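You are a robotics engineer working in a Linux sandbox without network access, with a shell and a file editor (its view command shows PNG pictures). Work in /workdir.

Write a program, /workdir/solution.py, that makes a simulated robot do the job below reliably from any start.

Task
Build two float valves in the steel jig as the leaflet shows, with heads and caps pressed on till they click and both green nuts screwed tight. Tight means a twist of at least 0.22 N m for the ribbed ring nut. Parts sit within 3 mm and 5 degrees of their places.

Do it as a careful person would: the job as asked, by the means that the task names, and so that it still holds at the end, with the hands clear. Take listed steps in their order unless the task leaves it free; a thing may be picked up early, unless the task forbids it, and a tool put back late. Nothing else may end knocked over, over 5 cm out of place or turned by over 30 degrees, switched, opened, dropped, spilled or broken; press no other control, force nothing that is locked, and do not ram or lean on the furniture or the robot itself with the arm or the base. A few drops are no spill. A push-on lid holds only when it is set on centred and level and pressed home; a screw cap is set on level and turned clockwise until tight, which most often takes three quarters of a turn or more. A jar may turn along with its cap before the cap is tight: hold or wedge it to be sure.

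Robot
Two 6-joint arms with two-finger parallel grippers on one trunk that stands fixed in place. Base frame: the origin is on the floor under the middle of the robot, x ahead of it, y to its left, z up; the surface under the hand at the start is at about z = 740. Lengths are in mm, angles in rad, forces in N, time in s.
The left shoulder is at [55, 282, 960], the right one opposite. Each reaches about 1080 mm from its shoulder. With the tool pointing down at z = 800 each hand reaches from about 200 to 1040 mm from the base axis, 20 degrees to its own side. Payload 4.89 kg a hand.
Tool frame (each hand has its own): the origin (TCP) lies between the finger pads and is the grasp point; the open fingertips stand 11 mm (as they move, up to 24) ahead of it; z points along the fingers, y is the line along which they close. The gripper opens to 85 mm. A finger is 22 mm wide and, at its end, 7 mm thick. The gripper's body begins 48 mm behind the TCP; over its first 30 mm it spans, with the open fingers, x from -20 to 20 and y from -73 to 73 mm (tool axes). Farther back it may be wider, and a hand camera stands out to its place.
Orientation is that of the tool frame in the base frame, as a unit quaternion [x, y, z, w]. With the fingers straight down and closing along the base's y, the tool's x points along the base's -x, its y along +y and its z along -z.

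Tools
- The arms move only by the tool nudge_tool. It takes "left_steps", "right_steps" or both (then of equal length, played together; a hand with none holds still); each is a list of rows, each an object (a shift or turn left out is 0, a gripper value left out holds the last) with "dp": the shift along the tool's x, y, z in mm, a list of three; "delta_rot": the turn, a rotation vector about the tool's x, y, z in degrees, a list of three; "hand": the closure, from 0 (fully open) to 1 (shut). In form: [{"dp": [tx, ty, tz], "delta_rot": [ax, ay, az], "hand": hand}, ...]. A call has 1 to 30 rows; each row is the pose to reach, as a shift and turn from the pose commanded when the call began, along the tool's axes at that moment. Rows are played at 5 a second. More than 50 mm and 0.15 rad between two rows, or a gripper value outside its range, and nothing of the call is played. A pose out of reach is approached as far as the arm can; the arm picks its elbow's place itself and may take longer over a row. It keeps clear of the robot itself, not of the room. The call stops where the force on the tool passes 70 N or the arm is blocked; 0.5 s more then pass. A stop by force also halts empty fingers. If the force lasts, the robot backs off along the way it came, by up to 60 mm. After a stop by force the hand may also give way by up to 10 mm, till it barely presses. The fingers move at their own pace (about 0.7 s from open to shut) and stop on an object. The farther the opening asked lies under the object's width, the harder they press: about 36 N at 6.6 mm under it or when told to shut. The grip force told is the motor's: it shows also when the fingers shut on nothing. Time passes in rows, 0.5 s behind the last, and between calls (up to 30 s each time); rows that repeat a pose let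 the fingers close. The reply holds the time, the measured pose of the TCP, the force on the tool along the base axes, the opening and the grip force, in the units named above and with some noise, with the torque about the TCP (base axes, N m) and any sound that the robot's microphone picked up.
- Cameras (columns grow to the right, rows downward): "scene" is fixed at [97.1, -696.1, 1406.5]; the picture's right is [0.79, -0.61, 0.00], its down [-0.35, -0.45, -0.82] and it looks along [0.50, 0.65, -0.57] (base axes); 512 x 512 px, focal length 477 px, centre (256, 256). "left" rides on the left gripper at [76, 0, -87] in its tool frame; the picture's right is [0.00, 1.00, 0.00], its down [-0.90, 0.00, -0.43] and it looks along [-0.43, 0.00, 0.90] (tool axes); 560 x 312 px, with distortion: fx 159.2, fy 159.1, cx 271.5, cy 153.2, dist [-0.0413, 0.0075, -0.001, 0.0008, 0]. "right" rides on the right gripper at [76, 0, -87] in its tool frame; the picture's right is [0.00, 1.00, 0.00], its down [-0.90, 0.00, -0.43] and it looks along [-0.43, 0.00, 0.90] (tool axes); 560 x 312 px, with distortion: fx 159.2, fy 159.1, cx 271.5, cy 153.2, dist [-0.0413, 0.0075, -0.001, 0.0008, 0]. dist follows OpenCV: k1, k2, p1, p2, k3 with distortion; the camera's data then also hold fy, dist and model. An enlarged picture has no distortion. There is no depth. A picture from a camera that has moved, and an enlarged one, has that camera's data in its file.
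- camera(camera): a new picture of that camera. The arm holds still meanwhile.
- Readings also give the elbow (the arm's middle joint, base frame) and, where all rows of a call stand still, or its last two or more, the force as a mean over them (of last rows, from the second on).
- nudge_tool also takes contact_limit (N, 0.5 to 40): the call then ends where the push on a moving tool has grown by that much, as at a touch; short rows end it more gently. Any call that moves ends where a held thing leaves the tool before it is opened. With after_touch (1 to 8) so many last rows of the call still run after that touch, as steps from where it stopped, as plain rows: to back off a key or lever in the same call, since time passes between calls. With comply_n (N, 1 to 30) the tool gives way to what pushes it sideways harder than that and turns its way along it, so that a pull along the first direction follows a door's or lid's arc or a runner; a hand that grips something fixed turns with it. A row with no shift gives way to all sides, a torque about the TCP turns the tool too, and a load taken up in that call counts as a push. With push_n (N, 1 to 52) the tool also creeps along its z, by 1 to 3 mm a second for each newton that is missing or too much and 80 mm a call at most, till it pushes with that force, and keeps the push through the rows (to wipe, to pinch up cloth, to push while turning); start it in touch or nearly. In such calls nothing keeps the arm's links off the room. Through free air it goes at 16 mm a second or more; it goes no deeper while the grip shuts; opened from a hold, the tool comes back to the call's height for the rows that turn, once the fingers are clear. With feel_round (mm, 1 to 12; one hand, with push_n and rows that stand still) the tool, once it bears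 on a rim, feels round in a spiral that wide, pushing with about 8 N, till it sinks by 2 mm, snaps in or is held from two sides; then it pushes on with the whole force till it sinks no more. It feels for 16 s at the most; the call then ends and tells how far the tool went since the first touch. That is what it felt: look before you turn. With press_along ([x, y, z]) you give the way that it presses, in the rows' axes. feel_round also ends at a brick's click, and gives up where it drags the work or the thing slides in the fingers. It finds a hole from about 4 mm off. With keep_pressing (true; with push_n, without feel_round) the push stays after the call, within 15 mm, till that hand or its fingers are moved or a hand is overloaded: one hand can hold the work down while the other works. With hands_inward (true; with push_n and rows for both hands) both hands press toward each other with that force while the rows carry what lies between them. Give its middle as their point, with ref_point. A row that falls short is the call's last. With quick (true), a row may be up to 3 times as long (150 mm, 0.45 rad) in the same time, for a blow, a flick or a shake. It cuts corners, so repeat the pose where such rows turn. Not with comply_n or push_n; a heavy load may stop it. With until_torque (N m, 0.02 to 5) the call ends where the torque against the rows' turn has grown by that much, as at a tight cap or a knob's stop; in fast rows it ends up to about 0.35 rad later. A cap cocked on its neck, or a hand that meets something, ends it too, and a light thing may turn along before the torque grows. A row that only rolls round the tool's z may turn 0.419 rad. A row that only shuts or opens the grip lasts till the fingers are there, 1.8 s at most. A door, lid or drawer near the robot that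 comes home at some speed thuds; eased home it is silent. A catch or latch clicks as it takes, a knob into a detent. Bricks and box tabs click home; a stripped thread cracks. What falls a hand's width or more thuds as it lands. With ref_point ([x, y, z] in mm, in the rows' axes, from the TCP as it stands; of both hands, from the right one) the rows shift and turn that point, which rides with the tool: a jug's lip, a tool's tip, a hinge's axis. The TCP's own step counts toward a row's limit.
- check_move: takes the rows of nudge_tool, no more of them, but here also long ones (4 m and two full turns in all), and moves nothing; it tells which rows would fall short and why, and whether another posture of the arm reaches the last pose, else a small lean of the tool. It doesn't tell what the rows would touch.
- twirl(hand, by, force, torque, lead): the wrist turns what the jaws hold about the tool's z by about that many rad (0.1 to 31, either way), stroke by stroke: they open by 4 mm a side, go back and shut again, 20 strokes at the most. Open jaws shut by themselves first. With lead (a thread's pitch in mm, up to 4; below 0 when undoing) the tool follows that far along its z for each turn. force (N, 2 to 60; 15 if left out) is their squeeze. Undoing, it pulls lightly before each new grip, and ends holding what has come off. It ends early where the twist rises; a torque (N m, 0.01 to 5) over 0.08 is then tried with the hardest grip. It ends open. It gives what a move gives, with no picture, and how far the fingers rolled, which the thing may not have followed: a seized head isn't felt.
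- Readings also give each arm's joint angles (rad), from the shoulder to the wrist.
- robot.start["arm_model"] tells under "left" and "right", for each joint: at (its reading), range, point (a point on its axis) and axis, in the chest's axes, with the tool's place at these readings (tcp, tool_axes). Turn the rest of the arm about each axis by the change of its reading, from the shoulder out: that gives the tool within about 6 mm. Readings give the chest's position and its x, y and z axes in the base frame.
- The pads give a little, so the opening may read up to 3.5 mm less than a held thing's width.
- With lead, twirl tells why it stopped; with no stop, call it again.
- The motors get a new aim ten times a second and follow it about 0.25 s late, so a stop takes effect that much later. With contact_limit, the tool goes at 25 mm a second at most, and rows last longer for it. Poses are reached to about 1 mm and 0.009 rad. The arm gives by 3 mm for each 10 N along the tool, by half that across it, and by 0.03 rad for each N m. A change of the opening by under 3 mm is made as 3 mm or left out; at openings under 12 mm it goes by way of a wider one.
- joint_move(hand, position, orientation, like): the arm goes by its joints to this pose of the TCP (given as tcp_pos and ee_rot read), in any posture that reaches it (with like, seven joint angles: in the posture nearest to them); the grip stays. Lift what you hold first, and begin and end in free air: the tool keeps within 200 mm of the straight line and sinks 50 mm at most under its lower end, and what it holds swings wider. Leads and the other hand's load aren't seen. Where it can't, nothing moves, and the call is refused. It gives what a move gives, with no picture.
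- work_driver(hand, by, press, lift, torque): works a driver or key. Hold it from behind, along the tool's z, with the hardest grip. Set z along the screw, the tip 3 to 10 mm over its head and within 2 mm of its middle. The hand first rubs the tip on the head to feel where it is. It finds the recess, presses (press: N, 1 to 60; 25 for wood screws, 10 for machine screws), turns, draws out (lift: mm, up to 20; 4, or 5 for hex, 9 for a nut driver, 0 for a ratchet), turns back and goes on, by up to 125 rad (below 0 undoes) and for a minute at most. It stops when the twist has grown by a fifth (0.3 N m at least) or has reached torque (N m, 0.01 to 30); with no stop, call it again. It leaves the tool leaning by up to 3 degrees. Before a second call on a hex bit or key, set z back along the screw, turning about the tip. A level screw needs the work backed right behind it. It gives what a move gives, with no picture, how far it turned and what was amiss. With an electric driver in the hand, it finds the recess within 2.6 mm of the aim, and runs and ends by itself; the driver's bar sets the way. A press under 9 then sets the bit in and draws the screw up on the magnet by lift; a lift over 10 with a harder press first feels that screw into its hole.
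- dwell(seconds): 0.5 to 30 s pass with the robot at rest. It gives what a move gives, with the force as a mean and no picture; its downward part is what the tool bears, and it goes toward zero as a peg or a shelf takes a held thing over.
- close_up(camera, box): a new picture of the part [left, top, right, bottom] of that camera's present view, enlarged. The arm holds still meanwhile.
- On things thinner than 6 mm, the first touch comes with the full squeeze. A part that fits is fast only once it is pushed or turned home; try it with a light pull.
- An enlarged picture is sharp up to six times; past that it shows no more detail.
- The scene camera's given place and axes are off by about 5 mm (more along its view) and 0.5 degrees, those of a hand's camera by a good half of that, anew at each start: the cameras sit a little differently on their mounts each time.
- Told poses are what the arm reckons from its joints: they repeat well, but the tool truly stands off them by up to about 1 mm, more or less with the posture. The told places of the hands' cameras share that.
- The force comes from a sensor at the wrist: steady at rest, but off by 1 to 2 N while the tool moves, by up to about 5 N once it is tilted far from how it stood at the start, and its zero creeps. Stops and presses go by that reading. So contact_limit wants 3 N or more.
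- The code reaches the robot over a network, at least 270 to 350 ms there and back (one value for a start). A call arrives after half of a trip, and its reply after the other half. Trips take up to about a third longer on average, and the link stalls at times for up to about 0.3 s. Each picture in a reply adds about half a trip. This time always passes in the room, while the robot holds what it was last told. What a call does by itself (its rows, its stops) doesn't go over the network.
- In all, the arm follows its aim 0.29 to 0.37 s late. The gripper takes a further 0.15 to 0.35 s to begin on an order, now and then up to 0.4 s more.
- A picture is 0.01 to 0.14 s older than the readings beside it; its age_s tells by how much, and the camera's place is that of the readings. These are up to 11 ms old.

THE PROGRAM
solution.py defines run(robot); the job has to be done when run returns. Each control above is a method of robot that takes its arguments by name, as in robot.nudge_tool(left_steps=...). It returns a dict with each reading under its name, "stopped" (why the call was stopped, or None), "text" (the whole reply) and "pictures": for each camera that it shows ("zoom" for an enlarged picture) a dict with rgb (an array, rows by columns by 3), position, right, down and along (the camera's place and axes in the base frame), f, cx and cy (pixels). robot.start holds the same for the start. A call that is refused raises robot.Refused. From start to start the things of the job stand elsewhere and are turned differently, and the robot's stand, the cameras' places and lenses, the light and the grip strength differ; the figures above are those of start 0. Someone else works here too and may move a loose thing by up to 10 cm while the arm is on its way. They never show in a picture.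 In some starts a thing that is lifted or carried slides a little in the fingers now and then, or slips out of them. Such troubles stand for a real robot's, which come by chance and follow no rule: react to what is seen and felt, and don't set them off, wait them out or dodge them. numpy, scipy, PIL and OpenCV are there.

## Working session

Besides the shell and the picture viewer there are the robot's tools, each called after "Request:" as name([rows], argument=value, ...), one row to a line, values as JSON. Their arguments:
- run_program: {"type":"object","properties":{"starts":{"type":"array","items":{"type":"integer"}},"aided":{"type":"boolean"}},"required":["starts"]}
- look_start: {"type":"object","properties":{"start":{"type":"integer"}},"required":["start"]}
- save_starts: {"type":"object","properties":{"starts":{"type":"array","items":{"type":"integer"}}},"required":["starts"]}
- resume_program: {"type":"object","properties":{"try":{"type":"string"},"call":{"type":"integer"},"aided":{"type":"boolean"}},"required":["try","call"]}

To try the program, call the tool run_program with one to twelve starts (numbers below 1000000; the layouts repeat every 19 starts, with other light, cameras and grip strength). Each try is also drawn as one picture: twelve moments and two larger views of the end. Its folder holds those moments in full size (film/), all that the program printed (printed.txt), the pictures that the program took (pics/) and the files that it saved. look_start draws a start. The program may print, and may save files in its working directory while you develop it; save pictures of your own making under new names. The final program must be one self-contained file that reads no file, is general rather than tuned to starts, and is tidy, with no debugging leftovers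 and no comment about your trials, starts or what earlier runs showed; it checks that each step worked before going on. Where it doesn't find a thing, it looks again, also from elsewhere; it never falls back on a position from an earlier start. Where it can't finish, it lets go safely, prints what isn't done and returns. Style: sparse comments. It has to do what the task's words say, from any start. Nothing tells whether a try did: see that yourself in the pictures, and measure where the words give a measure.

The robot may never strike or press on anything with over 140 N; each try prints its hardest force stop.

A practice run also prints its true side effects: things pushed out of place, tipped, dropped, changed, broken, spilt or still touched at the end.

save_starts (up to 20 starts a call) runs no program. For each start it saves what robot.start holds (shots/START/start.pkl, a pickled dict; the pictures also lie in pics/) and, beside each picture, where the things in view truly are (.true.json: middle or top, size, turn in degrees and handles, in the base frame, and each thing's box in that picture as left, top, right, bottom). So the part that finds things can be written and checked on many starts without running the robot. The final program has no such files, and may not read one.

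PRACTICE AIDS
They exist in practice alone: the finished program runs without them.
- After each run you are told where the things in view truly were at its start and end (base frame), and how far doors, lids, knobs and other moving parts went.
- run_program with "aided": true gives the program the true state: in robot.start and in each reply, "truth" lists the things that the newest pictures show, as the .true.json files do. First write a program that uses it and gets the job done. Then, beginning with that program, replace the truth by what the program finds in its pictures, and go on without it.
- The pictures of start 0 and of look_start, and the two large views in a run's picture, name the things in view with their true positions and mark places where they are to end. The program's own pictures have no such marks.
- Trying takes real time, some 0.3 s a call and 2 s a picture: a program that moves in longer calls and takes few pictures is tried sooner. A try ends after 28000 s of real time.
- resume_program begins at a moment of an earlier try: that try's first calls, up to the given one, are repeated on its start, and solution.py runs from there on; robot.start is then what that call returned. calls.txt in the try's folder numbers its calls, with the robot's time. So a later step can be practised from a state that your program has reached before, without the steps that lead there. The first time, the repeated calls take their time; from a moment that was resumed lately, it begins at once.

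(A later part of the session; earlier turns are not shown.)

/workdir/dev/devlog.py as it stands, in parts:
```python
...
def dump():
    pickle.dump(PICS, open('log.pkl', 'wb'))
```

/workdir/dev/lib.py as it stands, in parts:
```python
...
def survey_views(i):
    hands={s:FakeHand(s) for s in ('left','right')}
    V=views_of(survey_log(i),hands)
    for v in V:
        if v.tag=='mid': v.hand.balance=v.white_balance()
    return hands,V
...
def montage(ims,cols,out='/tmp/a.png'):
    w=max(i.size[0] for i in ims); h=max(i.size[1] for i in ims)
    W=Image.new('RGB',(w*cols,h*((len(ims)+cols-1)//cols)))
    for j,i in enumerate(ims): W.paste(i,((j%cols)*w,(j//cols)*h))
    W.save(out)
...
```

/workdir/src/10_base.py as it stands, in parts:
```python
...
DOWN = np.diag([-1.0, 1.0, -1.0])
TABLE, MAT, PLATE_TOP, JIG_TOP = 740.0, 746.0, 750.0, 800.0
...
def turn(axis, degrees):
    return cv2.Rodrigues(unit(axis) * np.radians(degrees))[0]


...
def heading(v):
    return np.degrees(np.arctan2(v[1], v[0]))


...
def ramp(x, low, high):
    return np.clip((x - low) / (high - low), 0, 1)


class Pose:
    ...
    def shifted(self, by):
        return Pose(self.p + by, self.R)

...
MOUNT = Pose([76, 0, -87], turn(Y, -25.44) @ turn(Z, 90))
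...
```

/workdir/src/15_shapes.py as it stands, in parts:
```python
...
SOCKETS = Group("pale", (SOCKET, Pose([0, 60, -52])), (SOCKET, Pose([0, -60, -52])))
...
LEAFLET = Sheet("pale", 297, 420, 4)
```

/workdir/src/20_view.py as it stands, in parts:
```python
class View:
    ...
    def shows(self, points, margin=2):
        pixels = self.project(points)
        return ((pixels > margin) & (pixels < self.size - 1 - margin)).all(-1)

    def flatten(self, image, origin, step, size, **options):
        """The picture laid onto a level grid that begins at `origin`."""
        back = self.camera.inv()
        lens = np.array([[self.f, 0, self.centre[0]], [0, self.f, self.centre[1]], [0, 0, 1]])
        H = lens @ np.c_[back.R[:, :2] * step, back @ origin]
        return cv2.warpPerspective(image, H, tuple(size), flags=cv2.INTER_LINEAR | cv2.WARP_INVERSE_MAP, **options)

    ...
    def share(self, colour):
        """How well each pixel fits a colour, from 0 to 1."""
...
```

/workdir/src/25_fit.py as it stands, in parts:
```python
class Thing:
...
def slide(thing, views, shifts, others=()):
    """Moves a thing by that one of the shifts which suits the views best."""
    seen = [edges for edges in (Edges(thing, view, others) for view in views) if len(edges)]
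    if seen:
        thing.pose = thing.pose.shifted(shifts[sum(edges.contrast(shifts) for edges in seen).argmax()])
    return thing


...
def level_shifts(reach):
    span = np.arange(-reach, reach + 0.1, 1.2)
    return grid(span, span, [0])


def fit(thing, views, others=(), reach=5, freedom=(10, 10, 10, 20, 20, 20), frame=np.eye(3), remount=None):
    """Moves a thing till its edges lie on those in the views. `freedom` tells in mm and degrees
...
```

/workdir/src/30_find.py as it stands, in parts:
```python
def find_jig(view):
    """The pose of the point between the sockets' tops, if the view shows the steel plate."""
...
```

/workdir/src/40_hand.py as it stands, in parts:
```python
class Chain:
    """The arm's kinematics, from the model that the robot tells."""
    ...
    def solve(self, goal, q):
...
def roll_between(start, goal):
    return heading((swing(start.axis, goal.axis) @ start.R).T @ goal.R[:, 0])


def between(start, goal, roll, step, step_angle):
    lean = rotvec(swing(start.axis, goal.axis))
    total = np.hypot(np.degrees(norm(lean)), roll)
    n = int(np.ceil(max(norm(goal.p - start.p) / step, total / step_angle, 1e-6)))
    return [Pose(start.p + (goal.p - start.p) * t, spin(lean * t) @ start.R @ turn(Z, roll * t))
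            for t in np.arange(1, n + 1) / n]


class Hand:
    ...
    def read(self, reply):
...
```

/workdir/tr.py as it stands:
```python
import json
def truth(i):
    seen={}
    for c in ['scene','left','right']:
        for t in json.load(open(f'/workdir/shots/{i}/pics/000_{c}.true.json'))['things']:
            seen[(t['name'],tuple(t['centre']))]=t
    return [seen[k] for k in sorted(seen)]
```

Request:
run_program(starts=[29,30,31,32,34,35,36,37])

```text
start 29: the program ran to its end; ended at 109 s after 80 calls; force stops 0; side effects: none; picture: runs/023_start29/film.png
truly, at the start (base frame, mm): riser tube middle [891.0, 329.0, 757.0], turned -88.0 degrees; height collar middle [604.0, 226.0, 758.0], turned -132.0 degrees; float guard middle [718.0, 238.0, 764.0], turned -90.0 degrees; ring float middle [771.0, 152.0, 769.0], turned 93.0 degrees; inlet filter middle [653.0, 102.0, 762.0], turned -2.0 degrees; rubber diaphragm middle [544.0, 364.0, 752.0], turned 55.0 degrees; pilot insert middle [545.0, 266.0, 759.0], turned -90.0 degrees; riser tube middle [701.0, -199.0, 831.0], turned -49.0 degrees; height collar middle [630.0, -310.0, 758.0], turned -90.0 degrees; float guard middle [493.0, -394.0, 763.0], turned -104.0 degrees; ring float middle [771.0, -439.0, 769.0], turned 41.0 degrees; inlet filter middle [572.0, -399.0, 768.0], turned -90.0 degrees; rubber diaphragm middle [513.0, -195.0, 753.0], turned 103.0 degrees; pilot insert middle [545.0, -284.0, 759.0], turned -90.0 degrees; spout head middle [582.0, 114.0, 762.0], turned -107.0 degrees; ribbed ring nut middle [626.0, 341.0, 754.0], turned -124.0 degrees
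truly, at the end (base frame, mm): riser tube middle [891.0, 329.0, 757.0], turned -88.0 degrees; height collar middle [604.0, 226.0, 758.0], turned -132.0 degrees; float guard middle [718.0, 238.0, 764.0], turned -90.0 degrees; ring float middle [771.0, 152.0, 769.0], turned 93.0 degrees; inlet filter middle [653.0, 102.0, 762.0], turned -2.0 degrees; rubber diaphragm middle [544.0, 364.0, 752.0], turned 55.0 degrees; pilot insert middle [545.0, 266.0, 759.0], turned -90.0 degrees; riser tube middle [701.0, -199.0, 831.0], turned -49.0 degrees; height collar middle [630.0, -310.0, 758.0], turned -90.0 degrees; float guard middle [493.0, -394.0, 763.0], turned -104.0 degrees; ring float middle [771.0, -439.0, 769.0], turned 41.0 degrees; inlet filter middle [572.0, -399.0, 768.0], turned -90.0 degrees; rubber diaphragm middle [513.0, -195.0, 753.0], turned 103.0 degrees; pilot insert middle [545.0, -284.0, 759.0], turned -90.0 degrees; spout head middle [582.0, 114.0, 762.0], turned -107.0 degrees; ribbed ring nut middle [626.0, 341.0, 754.0], turned -124.0 degrees

start 30: the program crashed; ended at 42 s after 33 calls; force stops 0; side effects: none; picture: runs/023_start30/film.png
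truly, at the start (base frame, mm): riser tube middle [781.0, 371.0, 833.0], turned -91.0 degrees; height collar middle [706.0, 269.0, 758.0], turned 4.0 degrees; float guard middle [779.0, 286.0, 764.0], turned -91.0 degrees; ring float middle [775.0, 189.0, 771.0], turned 144.0 degrees; inlet filter middle [621.0, 201.0, 770.0], turned 43.0 degrees; rubber diaphragm middle [507.0, 293.0, 747.0], turned -167.0 degrees; pilot insert middle [607.0, 318.0, 759.0], turned -91.0 degrees; riser tube middle [940.0, -176.0, 757.0], turned -83.0 degrees; height collar middle [704.0, -252.0, 758.0], turned 20.0 degrees; float guard middle [786.0, -265.0, 764.0], turned -82.0 degrees; ring float middle [768.0, -350.0, 771.0], turned -90.0 degrees; inlet filter middle [574.0, -255.0, 768.0], turned -76.0 degrees; rubber diaphragm middle [608.0, -141.0, 753.0], turned -178.0 degrees; pilot insert middle [579.0, -205.0, 759.0], turned -163.0 degrees; spout head middle [689.0, 206.0, 772.0], turned -91.0 degrees; ribbed ring nut middle [679.0, 375.0, 754.0], turned 37.0 degrees
truly, at the end (base frame, mm): riser tube middle [781.0, 371.0, 833.0], turned -91.0 degrees; height collar middle [706.0, 269.0, 758.0], turned 4.0 degrees; float guard middle [779.0, 286.0, 764.0], turned -91.0 degrees; ring float middle [775.0, 189.0, 771.0], turned 144.0 degrees; inlet filter middle [621.0, 201.0, 770.0], turned 43.0 degrees; rubber diaphragm middle [507.0, 293.0, 747.0], turned -167.0 degrees; pilot insert middle [607.0, 318.0, 759.0], turned -91.0 degrees; riser tube middle [940.0, -176.0, 757.0], turned -83.0 degrees; height collar middle [704.0, -252.0, 758.0], turned 20.0 degrees; float guard middle [786.0, -265.0, 764.0], turned -82.0 degrees; ring float middle [768.0, -350.0,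 771.0], turned -90.0 degrees; inlet filter middle [574.0, -255.0, 768.0], turned -76.0 degrees; rubber diaphragm middle [608.0, -141.0, 753.0], turned -178.0 degrees; pilot insert middle [579.0, -205.0, 759.0], turned -163.0 degrees; spout head middle [689.0, 206.0, 772.0], turned -91.0 degrees; ribbed ring nut middle [679.0, 375.0, 754.0], turned 37.0 degrees
Traceback (most recent call last):
  File "solution.py", line 802, in run
    try: run2(robot)
         ~~~~^^^^^^^
  File "solution.py", line 824, in run2
    A.move(Pose([jig.p[0]+dx,jig.p[1]+A.sign*dy,1010+20*(i==2)],DOWN),rest=2); keep(A.snap([135,22,409,175]),'survey')
    ~~~~~~^^^^^^^^^^^^^^^^^^^^^^^^^^^^^^^^^^^^^^^^^^^^^^^^^^^^^^^^^^^^^^^^^^^
  File "solution.py", line 733, in move
    poses = self.route(goals, step)
  File "solution.py", line 716, in route
    raise Trouble(f"the {self.side} arm can't reach {goal.p.round()}")
<run_path>.Trouble: the right arm can't reach [ 874. -100. 1030.]

start 31: the program ran to its end; ended at 112 s after 80 calls; force stops 0; side effects: none; picture: runs/023_start31/film.png
truly, at the start (base frame, mm): riser tube middle [681.0, 321.0, 831.0], turned 127.0 degrees; height collar middle [630.0, 240.0, 758.0], turned -90.0 degrees; float guard middle [718.0, 238.0, 764.0], turned -90.0 degrees; ring float middle [755.0, 106.0, 769.0], turned 157.0 degrees; inlet filter middle [570.0, 150.0, 768.0], turned 129.0 degrees; rubber diaphragm middle [495.0, 337.0, 752.0], turned -120.0 degrees; pilot insert middle [545.0, 266.0, 759.0], turned -90.0 degrees; riser tube middle [747.0, -173.0, 825.0], turned -148.0 degrees; height collar middle [630.0, -310.0, 758.0], turned -90.0 degrees; float guard middle [736.0, -301.0, 764.0], turned -176.0 degrees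; ring float middle [738.0, -422.0, 771.0], turned 38.0 degrees; inlet filter middle [575.0, -479.0, 748.0], turned 17.0 degrees; rubber diaphragm middle [543.0, -186.0, 752.0], turned -176.0 degrees; pilot insert middle [545.0, -284.0, 759.0], turned -90.0 degrees; spout head middle [630.0, 156.0, 772.0], turned -90.0 degrees; ribbed ring nut middle [497.0, 165.0, 754.0], turned -66.0 degrees
truly, at the end (base frame, mm): riser tube middle [681.0, 321.0, 831.0], turned 127.0 degrees; height collar middle [630.0, 240.0, 758.0], turned -90.0 degrees; float guard middle [718.0, 238.0, 764.0], turned -90.0 degrees; ring float middle [755.0, 106.0, 769.0], turned 157.0 degrees; inlet filter middle [570.0, 150.0, 768.0], turned 129.0 degrees; rubber diaphragm middle [495.0, 337.0, 752.0], turned -120.0 degrees; pilot insert middle [545.0, 266.0, 759.0], turned -90.0 degrees; riser tube middle [747.0, -173.0, 825.0], turned -148.0 degrees; height collar middle [630.0, -310.0, 758.0], turned -90.0 degrees; float guard middle [736.0, -301.0, 764.0], turned -176.0 degrees; ring float middle [738.0, -422.0, 771.0], turned 38.0 degrees; inlet filter middle [575.0, -479.0, 748.0], turned 17.0 degrees; rubber diaphragm middle [543.0, -186.0, 752.0], turned -176.0 degrees; pilot insert middle [545.0, -284.0, 759.0], turned -90.0 degrees; spout head middle [630.0, 156.0, 772.0], turned -90.0 degrees; ribbed ring nut middle [497.0, 165.0, 754.0], turned -66.0 degrees

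start 32: the program crashed; ended at 7 s after 6 calls; force stops 0; side effects: none; picture: runs/023_start32/film.png
truly, at the start (base frame, mm): riser tube middle [806.0, 358.0, 831.0], turned -142.0 degrees; height collar middle [696.0, 260.0, 758.0], turned 84.0 degrees; float guard middle [864.0, 235.0, 764.0], turned 162.0 degrees; ring float middle [821.0, 96.0, 769.0], turned 72.0 degrees; inlet filter middle [791.0, 224.0, 768.0], turned -6.0 degrees; rubber diaphragm middle [583.0, 292.0, 747.0], turned 111.0 degrees; pilot insert middle [645.0, 266.0, 759.0], turned -90.0 degrees; riser tube middle [824.0, -192.0, 831.0], turned 48.0 degrees; height collar middle [740.0, -292.0, 758.0], turned -175.0 degrees; float guard middle [842.0, -304.0, 764.0], turned -122.0 degrees; ring float middle [806.0, -407.0, 771.0], turned 10.0 degrees; inlet filter middle [602.0, -274.0, 768.0], turned -5.0 degrees; rubber diaphragm middle [627.0, -213.0, 759.0], turned -89.0 degrees; pilot insert middle [653.0, -274.0, 759.0], turned -25.0 degrees; spout head middle [730.0, 156.0, 772.0], turned -90.0 degrees; ribbed ring nut middle [705.0, 335.0, 754.0], turned 131.0 degrees
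truly, at the end (base frame, mm): riser tube middle [806.0, 358.0, 831.0], turned -142.0 degrees; height collar middle [696.0, 260.0, 758.0], turned 84.0 degrees; float guard middle [864.0, 235.0, 764.0], turned 162.0 degrees; ring float middle [821.0, 96.0, 769.0], turned 72.0 degrees; inlet filter middle [791.0, 224.0, 768.0], turned -6.0 degrees; rubber diaphragm middle [583.0, 292.0, 747.0], turned 111.0 degrees; pilot insert middle [645.0, 266.0, 759.0], turned -90.0 degrees; riser tube middle [824.0, -192.0, 831.0], turned 48.0 degrees; height collar middle [740.0, -292.0, 758.0], turned -175.0 degrees; float guard middle [842.0, -304.0, 764.0], turned -122.0 degrees; ring float middle [806.0, -407.0, 771.0], turned 10.0 degrees; inlet filter middle [602.0, -274.0, 768.0], turned -5.0 degrees; rubber diaphragm middle [627.0, -213.0, 759.0], turned -89.0 degrees; pilot insert middle [653.0, -274.0, 759.0], turned -25.0 degrees; spout head middle [730.0, 156.0, 772.0], turned -90.0 degrees; ribbed ring nut middle [705.0, 335.0, 754.0], turned 131.0 degrees
Traceback (most recent call last):
  File "solution.py", line 802, in run
    try: run2(robot)
         ~~~~^^^^^^^
  File "solution.py", line 814, in run2
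    A.move(Pose(jig.p-h*T[:,2],T),rest=2)
    ~~~~~~^^^^^^^^^^^^^^^^^^^^^^^^^^^^^^^
  File "solution.py", line 733, in move
    poses = self.route(goals, step)
  File "solution.py", line 716, in route
    raise Trouble(f"the {self.side} arm can't reach {goal.p.round()}")
<run_path>.Trouble: the right arm can't reach [773. -47. 958.]

start 34: the program crashed; ended at 95 s after 73 calls; force stops 0; side effects: none; picture: runs/023_start34/film.png
truly, at the start (base frame, mm): riser tube middle [718.0, 273.0, 833.0], turned -90.0 degrees; height collar middle [628.0, 211.0, 758.0], turned 166.0 degrees; float guard middle [754.0, 191.0, 764.0], turned 126.0 degrees; ring float middle [718.0, 100.0, 771.0], turned -90.0 degrees; inlet filter middle [586.0, 86.0, 768.0], turned 36.0 degrees; rubber diaphragm middle [564.0, 313.0, 753.0], turned -118.0 degrees; pilot insert middle [571.0, 239.0, 759.0], turned 178.0 degrees; riser tube middle [719.0, -269.0, 833.0], turned -88.0 degrees; height collar middle [634.0, -355.0, 758.0], turned -88.0 degrees; float guard middle [523.0, -487.0, 764.0], turned 27.0 degrees; ring float middle [777.0, -438.0, 769.0], turned 59.0 degrees; inlet filter middle [492.0, -295.0, 762.0], turned 52.0 degrees; rubber diaphragm middle [546.0, -269.0, 759.0], turned -88.0 degrees; pilot insert middle [548.0, -331.0, 759.0], turned -88.0 degrees; spout head middle [647.0, 85.0, 765.0], turned 174.0 degrees; ribbed ring nut middle [630.0, 270.0, 754.0], turned -90.0 degrees
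truly, at the end (base frame, mm): riser tube middle [718.0, 273.0, 833.0], turned -90.0 degrees; height collar middle [628.0, 211.0, 758.0], turned 166.0 degrees; float guard middle [754.0, 191.0, 764.0], turned 126.0 degrees; ring float middle [718.0, 100.0, 771.0], turned -90.0 degrees; inlet filter middle [586.0, 86.0, 768.0], turned 36.0 degrees; rubber diaphragm middle [564.0, 313.0, 753.0], turned -118.0 degrees; pilot insert middle [571.0, 239.0, 759.0], turned 178.0 degrees; riser tube middle [719.0, -269.0, 833.0], turned -88.0 degrees; height collar middle [634.0, -355.0, 758.0], turned -88.0 degrees; float guard middle [523.0, -487.0, 764.0], turned 27.0 degrees; ring float middle [777.0, -438.0, 769.0], turned 59.0 degrees; inlet filter middle [492.0, -295.0, 762.0], turned 52.0 degrees; rubber diaphragm middle [546.0, -269.0, 759.0], turned -88.0 degrees; pilot insert middle [548.0, -331.0, 759.0], turned -88.0 degrees; spout head middle [647.0, 85.0, 765.0], turned 174.0 degrees; ribbed ring nut middle [630.0, 270.0, 754.0], turned -90.0 degrees
Traceback (most recent call last):
  File "solution.py", line 802, in run
    try: run2(robot)
         ~~~~^^^^^^^
  File "solution.py", line 824, in run2
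    A.move(Pose([jig.p[0]+dx,jig.p[1]+A.sign*dy,1010+20*(i==2)],DOWN),rest=2); keep(A.snap([135,22,409,175]),'survey')
    ~~~~~~^^^^^^^^^^^^^^^^^^^^^^^^^^^^^^^^^^^^^^^^^^^^^^^^^^^^^^^^^^^^^^^^^^^
  File "solution.py", line 733, in move
    poses = self.route(goals, step)
  File "solution.py", line 716, in route
    raise Trouble(f"the {self.side} arm can't reach {goal.p.round()}")
<run_path>.Trouble: the left arm can't reach [ 826.   21. 1030.]

start 35: the program crashed; ended at 66 s after 46 calls; force stops 0; side effects: none; picture: runs/023_start35/film.png
truly, at the start (base frame, mm): riser tube middle [803.0, 290.0, 831.0], turned 53.0 degrees; height collar middle [696.0, 160.0, 758.0], turned 90.0 degrees; float guard middle [723.0, 223.0, 764.0], turned 83.0 degrees; ring float middle [803.0, 88.0, 771.0], turned 2.0 degrees; inlet filter middle [594.0, 70.0, 768.0], turned 120.0 degrees; rubber diaphragm middle [509.0, 148.0, 747.0], turned 63.0 degrees; pilot insert middle [644.0, 213.0, 759.0], turned -102.0 degrees; riser tube middle [611.0, -476.0, 831.0], turned 131.0 degrees; height collar middle [680.0, -360.0, 758.0], turned -90.0 degrees; float guard middle [782.0, -350.0, 764.0], turned 32.0 degrees; ring float middle [796.0, -455.0, 771.0], turned 137.0 degrees; inlet filter middle [518.0, -308.0, 748.0], turned -112.0 degrees; rubber diaphragm middle [544.0, -462.0, 751.0], turned -104.0 degrees; pilot insert middle [595.0, -334.0, 759.0], turned -90.0 degrees; spout head middle [665.0, 78.0, 763.0], turned 140.0 degrees; ribbed ring nut middle [685.0, 312.0, 754.0], turned 40.0 degrees
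truly, at the end (base frame, mm): riser tube middle [803.0, 290.0, 831.0], turned 53.0 degrees; height collar middle [696.0, 160.0, 758.0], turned 90.0 degrees; float guard middle [723.0, 223.0, 764.0], turned 83.0 degrees; ring float middle [803.0, 88.0, 771.0], turned 2.0 degrees; inlet filter middle [594.0, 70.0, 768.0], turned 120.0 degrees; rubber diaphragm middle [509.0, 148.0, 747.0], turned 63.0 degrees; pilot insert middle [644.0, 213.0, 759.0], turned -102.0 degrees; riser tube middle [611.0, -476.0, 831.0], turned 131.0 degrees; height collar middle [680.0, -360.0, 758.0], turned -90.0 degrees; float guard middle [782.0, -350.0, 764.0], turned 32.0 degrees; ring float middle [796.0, -455.0, 771.0], turned 137.0 degrees; inlet filter middle [518.0, -308.0, 748.0], turned -112.0 degrees; rubber diaphragm middle [544.0, -462.0, 751.0], turned -104.0 degrees; pilot insert middle [595.0, -334.0, 759.0], turned -90.0 degrees; spout head middle [665.0, 78.0, 763.0], turned 140.0 degrees; ribbed ring nut middle [685.0, 312.0, 754.0], turned 40.0 degrees
Traceback (most recent call last):
  File "solution.py", line 802, in run
    try: run2(robot)
         ~~~~^^^^^^^
  File "solution.py", line 814, in run2
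    A.move(Pose(jig.p-h*T[:,2],T),rest=2)
    ~~~~~~^^^^^^^^^^^^^^^^^^^^^^^^^^^^^^^
  File "solution.py", line 733, in move
    poses = self.route(goals, step)
  File "solution.py", line 716, in route
    raise Trouble(f"the {self.side} arm can't reach {goal.p.round()}")
<run_path>.Trouble: the left arm can't reach [724. -91. 958.]

start 36: the program crashed; ended at 45 s after 33 calls; force stops 0; side effects: none; picture: runs/023_start36/film.png
truly, at the start (base frame, mm): riser tube middle [798.0, 543.0, 757.0], turned -178.0 degrees; height collar middle [691.0, 263.0, 758.0], turned -100.0 degrees; float guard middle [800.0, 310.0, 764.0], turned -53.0 degrees; ring float middle [778.0, 168.0, 771.0], turned -142.0 degrees; inlet filter middle [618.0, 175.0, 768.0], turned -101.0 degrees; rubber diaphragm middle [577.0, 412.0, 753.0], turned 59.0 degrees; pilot insert middle [668.0, 319.0, 759.0], turned 80.0 degrees; riser tube middle [813.0, -91.0, 757.0], turned -173.0 degrees; height collar middle [680.0, -260.0, 758.0], turned -90.0 degrees; float guard middle [797.0, -253.0, 764.0], turned -86.0 degrees; ring float middle [822.0, -372.0, 769.0], turned -42.0 degrees; inlet filter middle [615.0, -133.0, 762.0], turned -73.0 degrees; rubber diaphragm middle [618.0, -388.0, 753.0], turned 167.0 degrees; pilot insert middle [595.0, -234.0, 759.0], turned -90.0 degrees; spout head middle [692.0, 190.0, 765.0], turned 51.0 degrees; ribbed ring nut middle [670.0, 408.0, 754.0], turned 71.0 degrees
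truly, at the end (base frame, mm): riser tube middle [798.0, 543.0, 757.0], turned -178.0 degrees; height collar middle [691.0, 263.0, 758.0], turned -100.0 degrees; float guard middle [800.0, 310.0, 764.0], turned -53.0 degrees; ring float middle [778.0, 168.0, 771.0], turned -142.0 degrees; inlet filter middle [618.0, 175.0, 768.0], turned -101.0 degrees; rubber diaphragm middle [577.0, 412.0, 753.0], turned 59.0 degrees; pilot insert middle [668.0, 319.0, 759.0], turned 80.0 degrees; riser tube middle [813.0, -91.0, 757.0], turned -173.0 degrees; height collar middle [680.0, -260.0, 758.0], turned -90.0 degrees; float guard middle [797.0, -253.0, 764.0], turned -86.0 degrees; ring float middle [822.0, -372.0, 769.0], turned -42.0 degrees; inlet filter middle [615.0, -133.0, 762.0], turned -73.0 degrees; rubber diaphragm middle [618.0, -388.0, 753.0], turned 167.0 degrees; pilot insert middle [595.0, -234.0, 759.0], turned -90.0 degrees; spout head middle [692.0, 190.0, 765.0], turned 51.0 degrees; ribbed ring nut middle [670.0, 408.0, 754.0], turned 71.0 degrees
Traceback (most recent call last):
  File "solution.py", line 802, in run
    try: run2(robot)
         ~~~~^^^^^^^
  File "solution.py", line 824, in run2
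    A.move(Pose([jig.p[0]+dx,jig.p[1]+A.sign*dy,1010+20*(i==2)],DOWN),rest=2); keep(A.snap([135,22,409,175]),'survey')
    ~~~~~~^^^^^^^^^^^^^^^^^^^^^^^^^^^^^^^^^^^^^^^^^^^^^^^^^^^^^^^^^^^^^^^^^^^
  File "solution.py", line 733, in move
    poses = self.route(goals, step)
  File "solution.py", line 716, in route
    raise Trouble(f"the {self.side} arm can't reach {goal.p.round()}")
<run_path>.Trouble: the right arm can't reach [ 877.  -99. 1030.]

start 37: the program crashed; ended at 63 s after 46 calls; force stops 0; side effects: none; picture: runs/023_start37/film.png
truly, at the start (base frame, mm): riser tube middle [787.0, 449.0, 757.0], turned 8.0 degrees; height collar middle [680.0, 190.0, 758.0], turned -90.0 degrees; float guard middle [816.0, 201.0, 763.0], turned -68.0 degrees; ring float middle [761.0, 113.0, 771.0], turned -162.0 degrees; inlet filter middle [729.0, 244.0, 768.0], turned 174.0 degrees; rubber diaphragm middle [512.0, 254.0, 747.0], turned -6.0 degrees; pilot insert middle [595.0, 216.0, 759.0], turned -90.0 degrees; riser tube middle [778.0, -276.0, 833.0], turned -89.0 degrees; height collar middle [691.0, -360.0, 758.0], turned -89.0 degrees; float guard middle [779.0, -361.0, 764.0], turned -89.0 degrees; ring float middle [799.0, -503.0, 769.0], turned 31.0 degrees; inlet filter middle [803.0, -425.0, 768.0], turned -154.0 degrees; rubber diaphragm middle [605.0, -273.0, 759.0], turned -89.0 degrees; pilot insert middle [606.0, -335.0, 759.0], turned -89.0 degrees; spout head middle [680.0, 106.0, 772.0], turned -90.0 degrees; ribbed ring nut middle [648.0, 284.0, 754.0], turned 135.0 degrees
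truly, at the end (base frame, mm): riser tube middle [787.0, 449.0, 757.0], turned 8.0 degrees; height collar middle [680.0, 190.0, 758.0], turned -90.0 degrees; float guard middle [816.0, 201.0, 763.0], turned -68.0 degrees; ring float middle [761.0, 113.0, 771.0], turned -162.0 degrees; inlet filter middle [729.0, 244.0, 768.0], turned 174.0 degrees; rubber diaphragm middle [512.0, 254.0, 747.0], turned -6.0 degrees; pilot insert middle [595.0, 216.0, 759.0], turned -90.0 degrees; riser tube middle [778.0, -276.0, 833.0], turned -89.0 degrees; height collar middle [691.0, -360.0, 758.0], turned -89.0 degrees; float guard middle [779.0, -361.0, 764.0], turned -89.0 degrees; ring float middle [799.0, -503.0, 769.0], turned 31.0 degrees; inlet filter middle [803.0, -425.0, 768.0], turned -154.0 degrees; rubber diaphragm middle [605.0, -273.0, 759.0], turned -89.0 degrees; pilot insert middle [606.0, -335.0, 759.0], turned -89.0 degrees; spout head middle [680.0, 106.0, 772.0], turned -90.0 degrees; ribbed ring nut middle [648.0, 284.0, 754.0], turned 135.0 degrees
Traceback (most recent call last):
  File "solution.py", line 802, in run
    try: run2(robot)
         ~~~~^^^^^^^
  File "solution.py", line 814, in run2
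    A.move(Pose(jig.p-h*T[:,2],T),rest=2)
    ~~~~~~^^^^^^^^^^^^^^^^^^^^^^^^^^^^^^^
  File "solution.py", line 733, in move
    poses = self.route(goals, step)
  File "solution.py", line 716, in route
    raise Trouble(f"the {self.side} arm can't reach {goal.p.round()}")
<run_path>.Trouble: the left arm can't reach [728. -92. 958.]
```

```bash
cd /workdir
cat > /tmp/s.py <<'E'
exec(open('/workdir/dev/lib.py').read())
s0=pickle.load(open('/workdir/shots/0/start.pkl','rb'))
c=Chain(s0,'left'); print(c.at,'\n',c.range.T,'\n',c.points,'\n',c.axes, c.tool.p)
for i in (0,1,5,13,20,32):
    s=pickle.load(open(f'/workdir/shots/{i}/start.pkl','rb')); print(i,s['chest position'],s['chest axes'][0],Chain(s,'left').points[0])
def why(goal):
    q=c.at.copy()
    for pose in between(c.tool,goal,roll_between(c.tool,goal),60,15):
        q=c.solve(pose,q)
        if q is None: return '  --'
    return '%4.0f'%np.degrees(q[2])
for z in (780,1030):
    print('z',z,'elbow bend; rows x, cols y',list(range(-400,701,100)))
    for x in range(450,1051,100):
        print('%5d'%x,*[why(Pose([x,y,z],DOWN)) for y in range(-400,701,100)])
E
python /tmp/s.py
```

```text
[0.04 0.19 1.62 1.81 1.57 0.04] 
 [[-2.97 -1.66  0.03 -1.15 -2.97 -3.05]
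 [ 2.97  1.95  2.86  4.76  2.97  3.05]] 
 [[  59.7  420.   959.8]
 [  54.5  282.1  959.8]
 [ 141.2  409.9 1376.8]
 [ 521.8  395.4 1284. ]
 [ 516.9  268.5 1284. ]
 [ 616.9  264.7 1184. ]] 
 [[ 0.    0.   -1.  ]
 [ 0.04  1.    0.  ]
 [ 0.04  1.    0.  ]
 [-0.04 -1.    0.  ]
 [ 1.   -0.04  0.  ]
 [-0.   -0.    1.  ]] [ 616.9  264.7 1041.9]
0 [-0.3, 0.0, 959.8] [1.0, 0.0, 0.0] [ 59.7 420.  959.8]
1 [-0.1, -0.1, 959.9] [1.0, 0.0004, 0.0] [ 59.73 419.92 959.9 ]
5 [0.0, 0.1, 960.1] [1.0, 0.0, 0.0] [ 60.  420.1 960.1]
13 [-0.1, -0.1, 959.8] [1.0, 0.0, 0.0] [ 59.9 419.9 959.8]
20 [0.0, 0.1, 959.9] [1.0, 0.0, 0.0] [ 60.  420.1 959.9]
32 [-0.0, -0.1, 960.0] [1.0, 0.0, 0.0] [ 60.  419.9 960. ]
z 780 elbow bend; rows x, cols y [-400, -300, -200, -100, 0, 100, 200, 300, 400, 500, 600, 700]
  450   23   59   81   97  111  123  132  138  141  140  135  127
  550   --   42   67   84   98  109  117  123  125  124  120  113
  650   --   --   47   68   82   93  101  106  108  107  104   97
  750   --   --   --   45   62   74   82   87   89   89   85   78
  850   --   --   --   --   31   49   59   65   67   66   62   53
  950   --   --   --   --   --   --   16   29   33   32   23   --
 1050   --   --   --   --   --   --   --   --   --   --   --   --
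z 1030 elbow bend; rows x, cols y [-400, -300, -200, -100, 0, 100, 200, 300, 400, 500, 600, 700]
  450   --   38   64   81   95  105  113  118  120  119  115  109
  550   --   --   48   68   82   93  100  105  107  106  103   96
  650   --   --   17   49   66   77   85   90   92   91   87   81
  750   --   --   --    8   42   56   66   71   73   72   68   61
  850   --   --   --   --   --   20   37   45   48   46   41   29
  950   --   --   --   --   --   --   --   --   --   --   --   --
 1050   --   --   --   --   --   --   --   --   --   --   --   --
```

```bash
cd /workdir
cat > /tmp/s.py <<'E'
exec(open('/workdir/dev/lib.py').read())
ims=[]
for i in (11,30):
    ims.append(Image.open(f'/workdir/shots/{i}/pics/000_scene.png').crop((212,100,512,350)).resize((750,625),Image.BICUBIC))
hands,V=survey_views(11)
W=[v for v in V if v.hand.side=='right' and v.tag=='survey'][3:]
m=Image.new('RGB',(560,625)); m.paste(Image.fromarray(W[0].rgb),(0,0)); m.paste(Image.fromarray(W[1].rgb),(0,312)); ims.append(m)
montage(ims,3)
for i in range(19):
    print(i,[(t['centre'],t['yaw'],t['tilt']) for t in truth(i) if 'tube' in t['name'] and t['tilt']>3])
E
python /tmp/s.py
```

```text
0 []
1 [([767.0, 437.0, 757.0], -179.0, 94)]
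2 [([891.0, 341.0, 757.0], 89.0, 94)]
3 [([817.0, -219.0, 809.0], 88.0, 42)]
4 []
5 []
6 [([760.0, 444.0, 757.0], 162.0, 94)]
7 []
8 []
9 [([827.0, 160.0, 757.0], -128.0, 94)]
10 [([891.0, 329.0, 757.0], -88.0, 94)]
11 [([940.0, -176.0, 757.0], -83.0, 94)]
12 []
13 []
14 []
15 []
16 []
17 [([798.0, 543.0, 757.0], -178.0, 94), ([813.0, -91.0, 757.0], -173.0, 94)]
18 [([787.0, 449.0, 757.0], 8.0, 94)]
```

View /tmp/a.png

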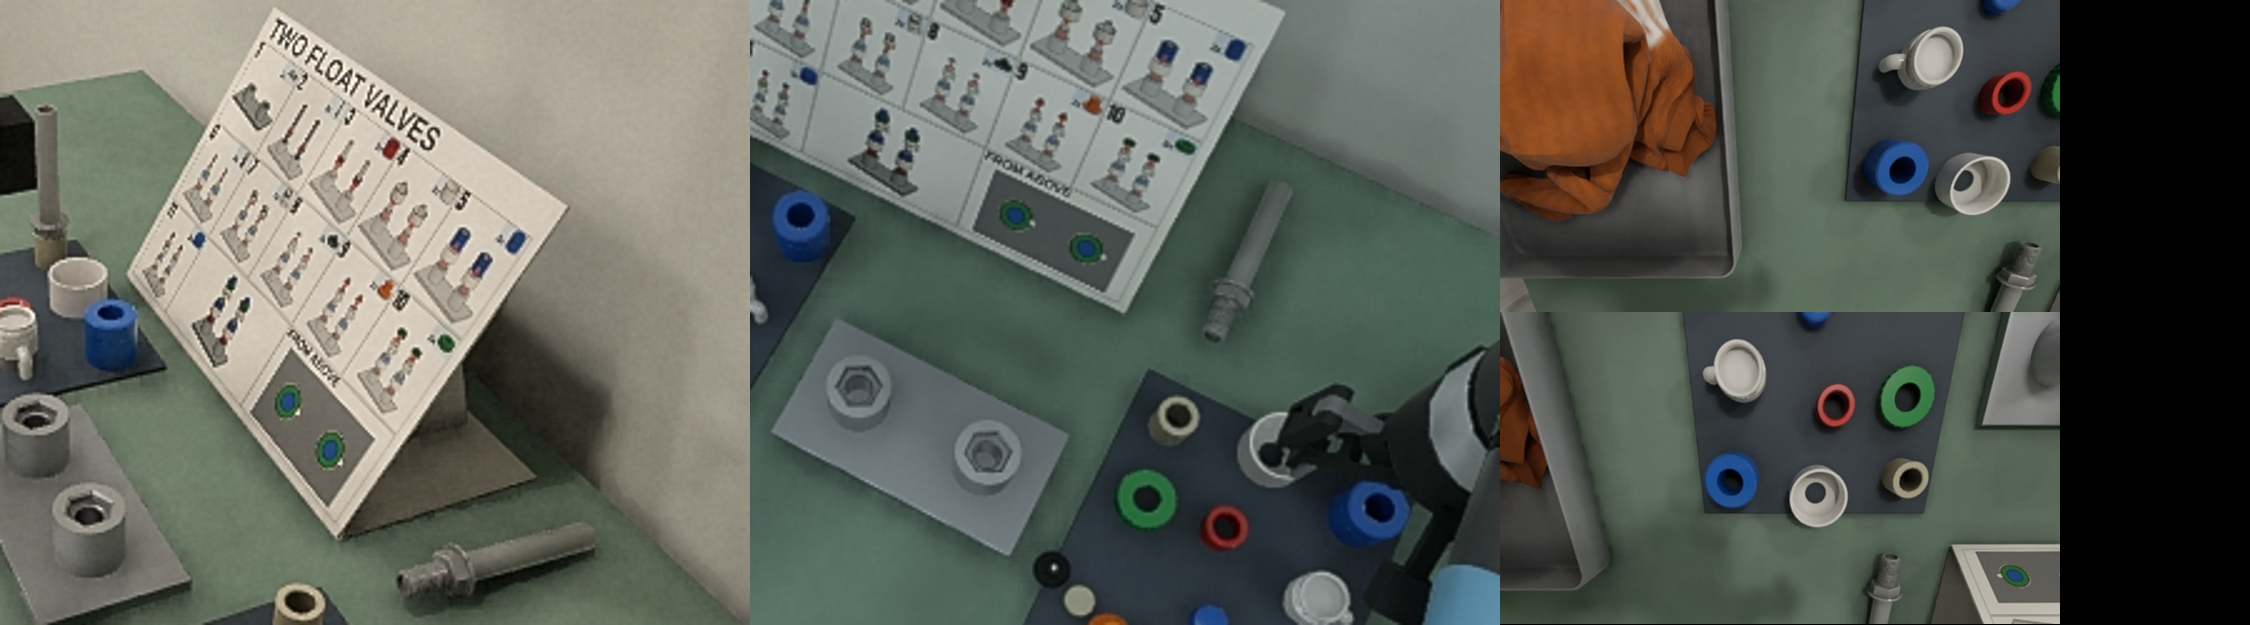

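```bash
cd /workdir
cat >> dev/lib.py <<'E'
def calibrated_survey(i):
    """old survey pictures of layout i, with mounts from the known jig place"""
    import os
    hands,V=survey_views(i)
    f=f'/workdir/dev/cache_{i}.pkl'
    if not os.path.exists(f):
        js=[find_jig(v) for v in V if v.tag=='mid']; p=np.mean([j.p for j in js],0)
        p[:2]=np.round((p[:2]-10)/50)*50+10
        out={}
        for (s,h) in hands.items():
            W=[v for v in V if v.hand is h and v.shows(p+[0,h.sign*60,0],20)]
            t=slide(Thing(SOCKETS,Pose(p)),W[:1],level_shifts(9)); d=p-t.pose.p
            h.mount=h.mount.shifted(DOWN@d); t=Thing(SOCKETS,Pose(p))
            for r in (6,2.5): fit(t,W,reach=r,freedom=(.01,.01,.01,.01,.01,.01),remount=h)
            out[s]=(h.mount.p,h.mount.R)
        pickle.dump((p,out),open(f,'wb'))
    p,out=pickle.load(open(f,'rb'))
    for s,m in out.items(): hands[s].mount=Pose(*m)
    return Pose(p),V
KIND={'riser tube':'tube','height collar':'collar','float guard':'guard','ring float':'float','inlet filter':'filter','spout head':'head','rubber diaphragm':'diaphragm','pilot insert':'insert','ribbed ring nut':'nut'}
E
cat >> src/30_find.py <<'E'


class Hull:
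    """For each cell of a box, which share of the views sees a colour there."""
    STEP = 3

    def __init__(self, views, images, low, high):
        self.low = np.array(low, float)
        nx, ny, nz = ((high - self.low) / self.STEP).astype(int) + 1
        sums = np.zeros((nz, ny, nx, 2), np.float32)
        for view, image in zip(views, images):
            for k in range(nz):
                sums[k] += view.flatten(image, self.low + Z * k * self.STEP, self.STEP, (nx, ny))
        self.values, self.counts = sums[..., 0] / np.maximum(sums[..., 1], 1e-3), sums[..., 1]
        self.votes = (2 * self.values ** 2 - 1) * ramp(self.counts, 0, 2)

    def at(self, points):
        cells = np.clip((points - self.low) / self.STEP + 0.5, 0, np.array(self.votes.shape[::-1]) - 1).astype(np.int32)
        return self.votes[cells[..., 2], cells[..., 1], cells[..., 0]]

    def places(self, mask):
        return self.low + np.argwhere(mask)[:, ::-1] * self.STEP


def find_leaflet(views, low, high):
    """The leaflet, as the widest pale thing that stands on the bench."""
    images = [np.dstack([view.share("pale"), np.ones(view.size[::-1], np.float32)]) for view in views]
    hull = Hull(views, images, [*low[:2], MAT + 12], np.r_[high[:2], MAT + 12])
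    pale = (hull.values[0] > 0.6).astype(np.uint8)
    pale = cv2.morphologyEx(cv2.morphologyEx(pale, cv2.MORPH_CLOSE, np.ones((3, 3))), cv2.MORPH_OPEN, np.ones((13, 1)))
    _, labels, stats, _ = cv2.connectedComponentsWithStats(pale)
    best = None
    for label in np.flatnonzero(np.abs(stats[:, cv2.CC_STAT_HEIGHT] * Hull.STEP - 420) < 110):
        rows = np.flatnonzero((labels == label).any(1))
        xs, ys = hull.low[0] + (labels == label)[rows].argmax(1) * Hull.STEP, hull.low[1] + rows * Hull.STEP
        half = len(rows) // 2
        slope = np.median((xs[-half:] - xs[:half]) / (ys[-half:] - ys[:half]))
        R = turn(Z, -np.degrees(np.arctan(slope))) @ turn(Y, -60)
        for y in (ys.mean(), ys[0] + 210, ys[-1] - 210):
            leaflet = Thing(LEAFLET, Pose([np.median(xs - slope * (ys - y)) - 4, y, MAT], R))
            fit(leaflet, views, reach=14, freedom=(20, 20, 1, 0.3, 1, 5))
            if leaflet.support > (best.support if best else 0.25):
                best = leaflet
    return best
E
cat > /tmp/s.py <<'E'
exec(open('/workdir/dev/lib.py').read())
for i in range(19):
    jig,V=calibrated_survey(i)
    t0=time.time(); t=find_leaflet(V,jig.p+[-220,-640,0],jig.p+[400,640,0])
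    print(i,jig.p,[v.hand.mount.p-MOUNT.p for v in V if v.tag=='mid'],None if t is None else (t.pose.p-jig.p*[1,1,0],'%.1f %.1f %.2f'%(heading(t.pose.R[:,1]),t.tilt,t.support)),'%.1f'%(time.time()-t0))
E
python /tmp/s.py
```

```text
0 [610. -40. 800.] [array([ 1.88,  2.63, -0.73]), array([-1.4 ,  0.19,  0.11])] (array([202.19,  61.02, 745.33]), '92.1 60.3 0.91') 0.6
1 [660. -90. 800.] [array([ 1.59, -0.62, -0.11]), array([-1.79, -0.57, -5.73])] (array([189.23,  25.6 , 744.62]), '88.9 60.4 0.94') 0.5
2 [610. -40. 800.] [array([ 2.58, -1.2 , -3.52]), array([ 0.64, -1.01, -3.72])] (array([197.42,   2.41, 745.37]), '88.2 59.8 0.92') 0.5
3 [610. -40. 800.] [array([ 1.87, -1.98,  6.34]), array([-1.58, -1.47,  1.34])] (array([199.9 , -81.72, 745.26]), '91.8 60.2 0.91') 0.6
4 [660. -40. 800.] [array([0.12, 0.55, 1.1 ]), array([ 3.65, -1.41, -0.63])] (array([193.32,  -0.03, 744.3 ]), '90.0 60.3 0.90') 0.5
5 [660.  10. 800.] [array([-7.17, -1.12,  5.57]), array([ 2.12, -0.77, -4.03])] (array([203.29,  15.2 , 744.81]), '91.1 60.2 0.93') 0.5
6 [610. -90. 800.] [array([ 0.41,  1.09, -1.45]), array([-3.68, -1.37, -2.32])] (array([193.74, -92.64, 745.75]), '86.7 60.1 0.88') 0.5
7 [610. -90. 800.] [array([-1.34,  1.99, -0.2 ]), array([-3.47, -2.85,  3.92])] (array([187.69, -22.44, 745.99]), '90.0 60.0 0.91') 0.5
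8 [660. -90. 800.] [array([-2.52, -1.86,  4.89]), array([ 0.63, -2.6 ,  1.46])] (array([207.04,  13.94, 744.96]), '91.0 60.3 0.91') 0.4
9 [610. -90. 800.] [array([ 5.71, -0.77, -2.61]), array([-0.76, -1.87,  5.5 ])] (array([207.2 , -25.77, 745.72]), '90.8 60.2 0.91') 0.5
10 [610. -40. 800.] [array([-0.89,  2.88,  2.16]), array([ 0.81,  0.75, -3.36])] (array([202.26,   5.23, 744.44]), '91.5 59.9 0.89') 0.5
11 [660.  10. 800.] [array([0.17, 3.58, 0.93]), array([-1.87, -0.16,  2.74])] (array([185.89,  99.87, 744.58]), '90.3 60.7 0.94') 0.5
12 [610. -40. 800.] [array([ 0.5 , -0.82,  2.13]), array([ 2.3 , -0.53,  1.81])] (array([195.16, -27.35, 745.3 ]), '91.4 59.8 0.88') 0.5
13 [710. -40. 800.] [array([-1.48,  0.2 ,  3.32]), array([-0.13, -2.95,  3.33])] (array([192.25,  -8.04, 744.5 ]), '91.3 60.6 0.91') 0.4
14 [610. -40. 800.] [array([-1.  , -4.09, -2.07]), array([-0.2 , -4.04,  5.64])] (array([184.65, -28.36, 744.73]), '90.5 60.0 0.95') 0.5
15 [610. -90. 800.] [array([ 2.32,  4.37, -2.61]), array([ 1.55, -3.93, -2.02])] (array([194.83, -36.67, 746.44]), '93.9 59.8 0.95') 0.5
16 [660. -90. 800.] [array([ 0.55, -2.41,  0.32]), array([-2.79, -3.89,  7.34])] (array([193.6 ,  25.02, 743.97]), '88.1 60.7 0.92') 0.5
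17 [660.  10. 800.] [array([ 2.87,  0.06, -1.15]), array([-0.44, -0.2 , -0.38])] (array([194.62, -50.75, 745.39]), '91.3 59.9 0.94') 0.4
18 [660. -90. 800.] [array([-2.  , -0.78,  5.53]), array([-2.68, -1.14,  1.05])] (array([197.06, -67.31, 744.28]), '87.7 60.7 0.93') 0.4
```

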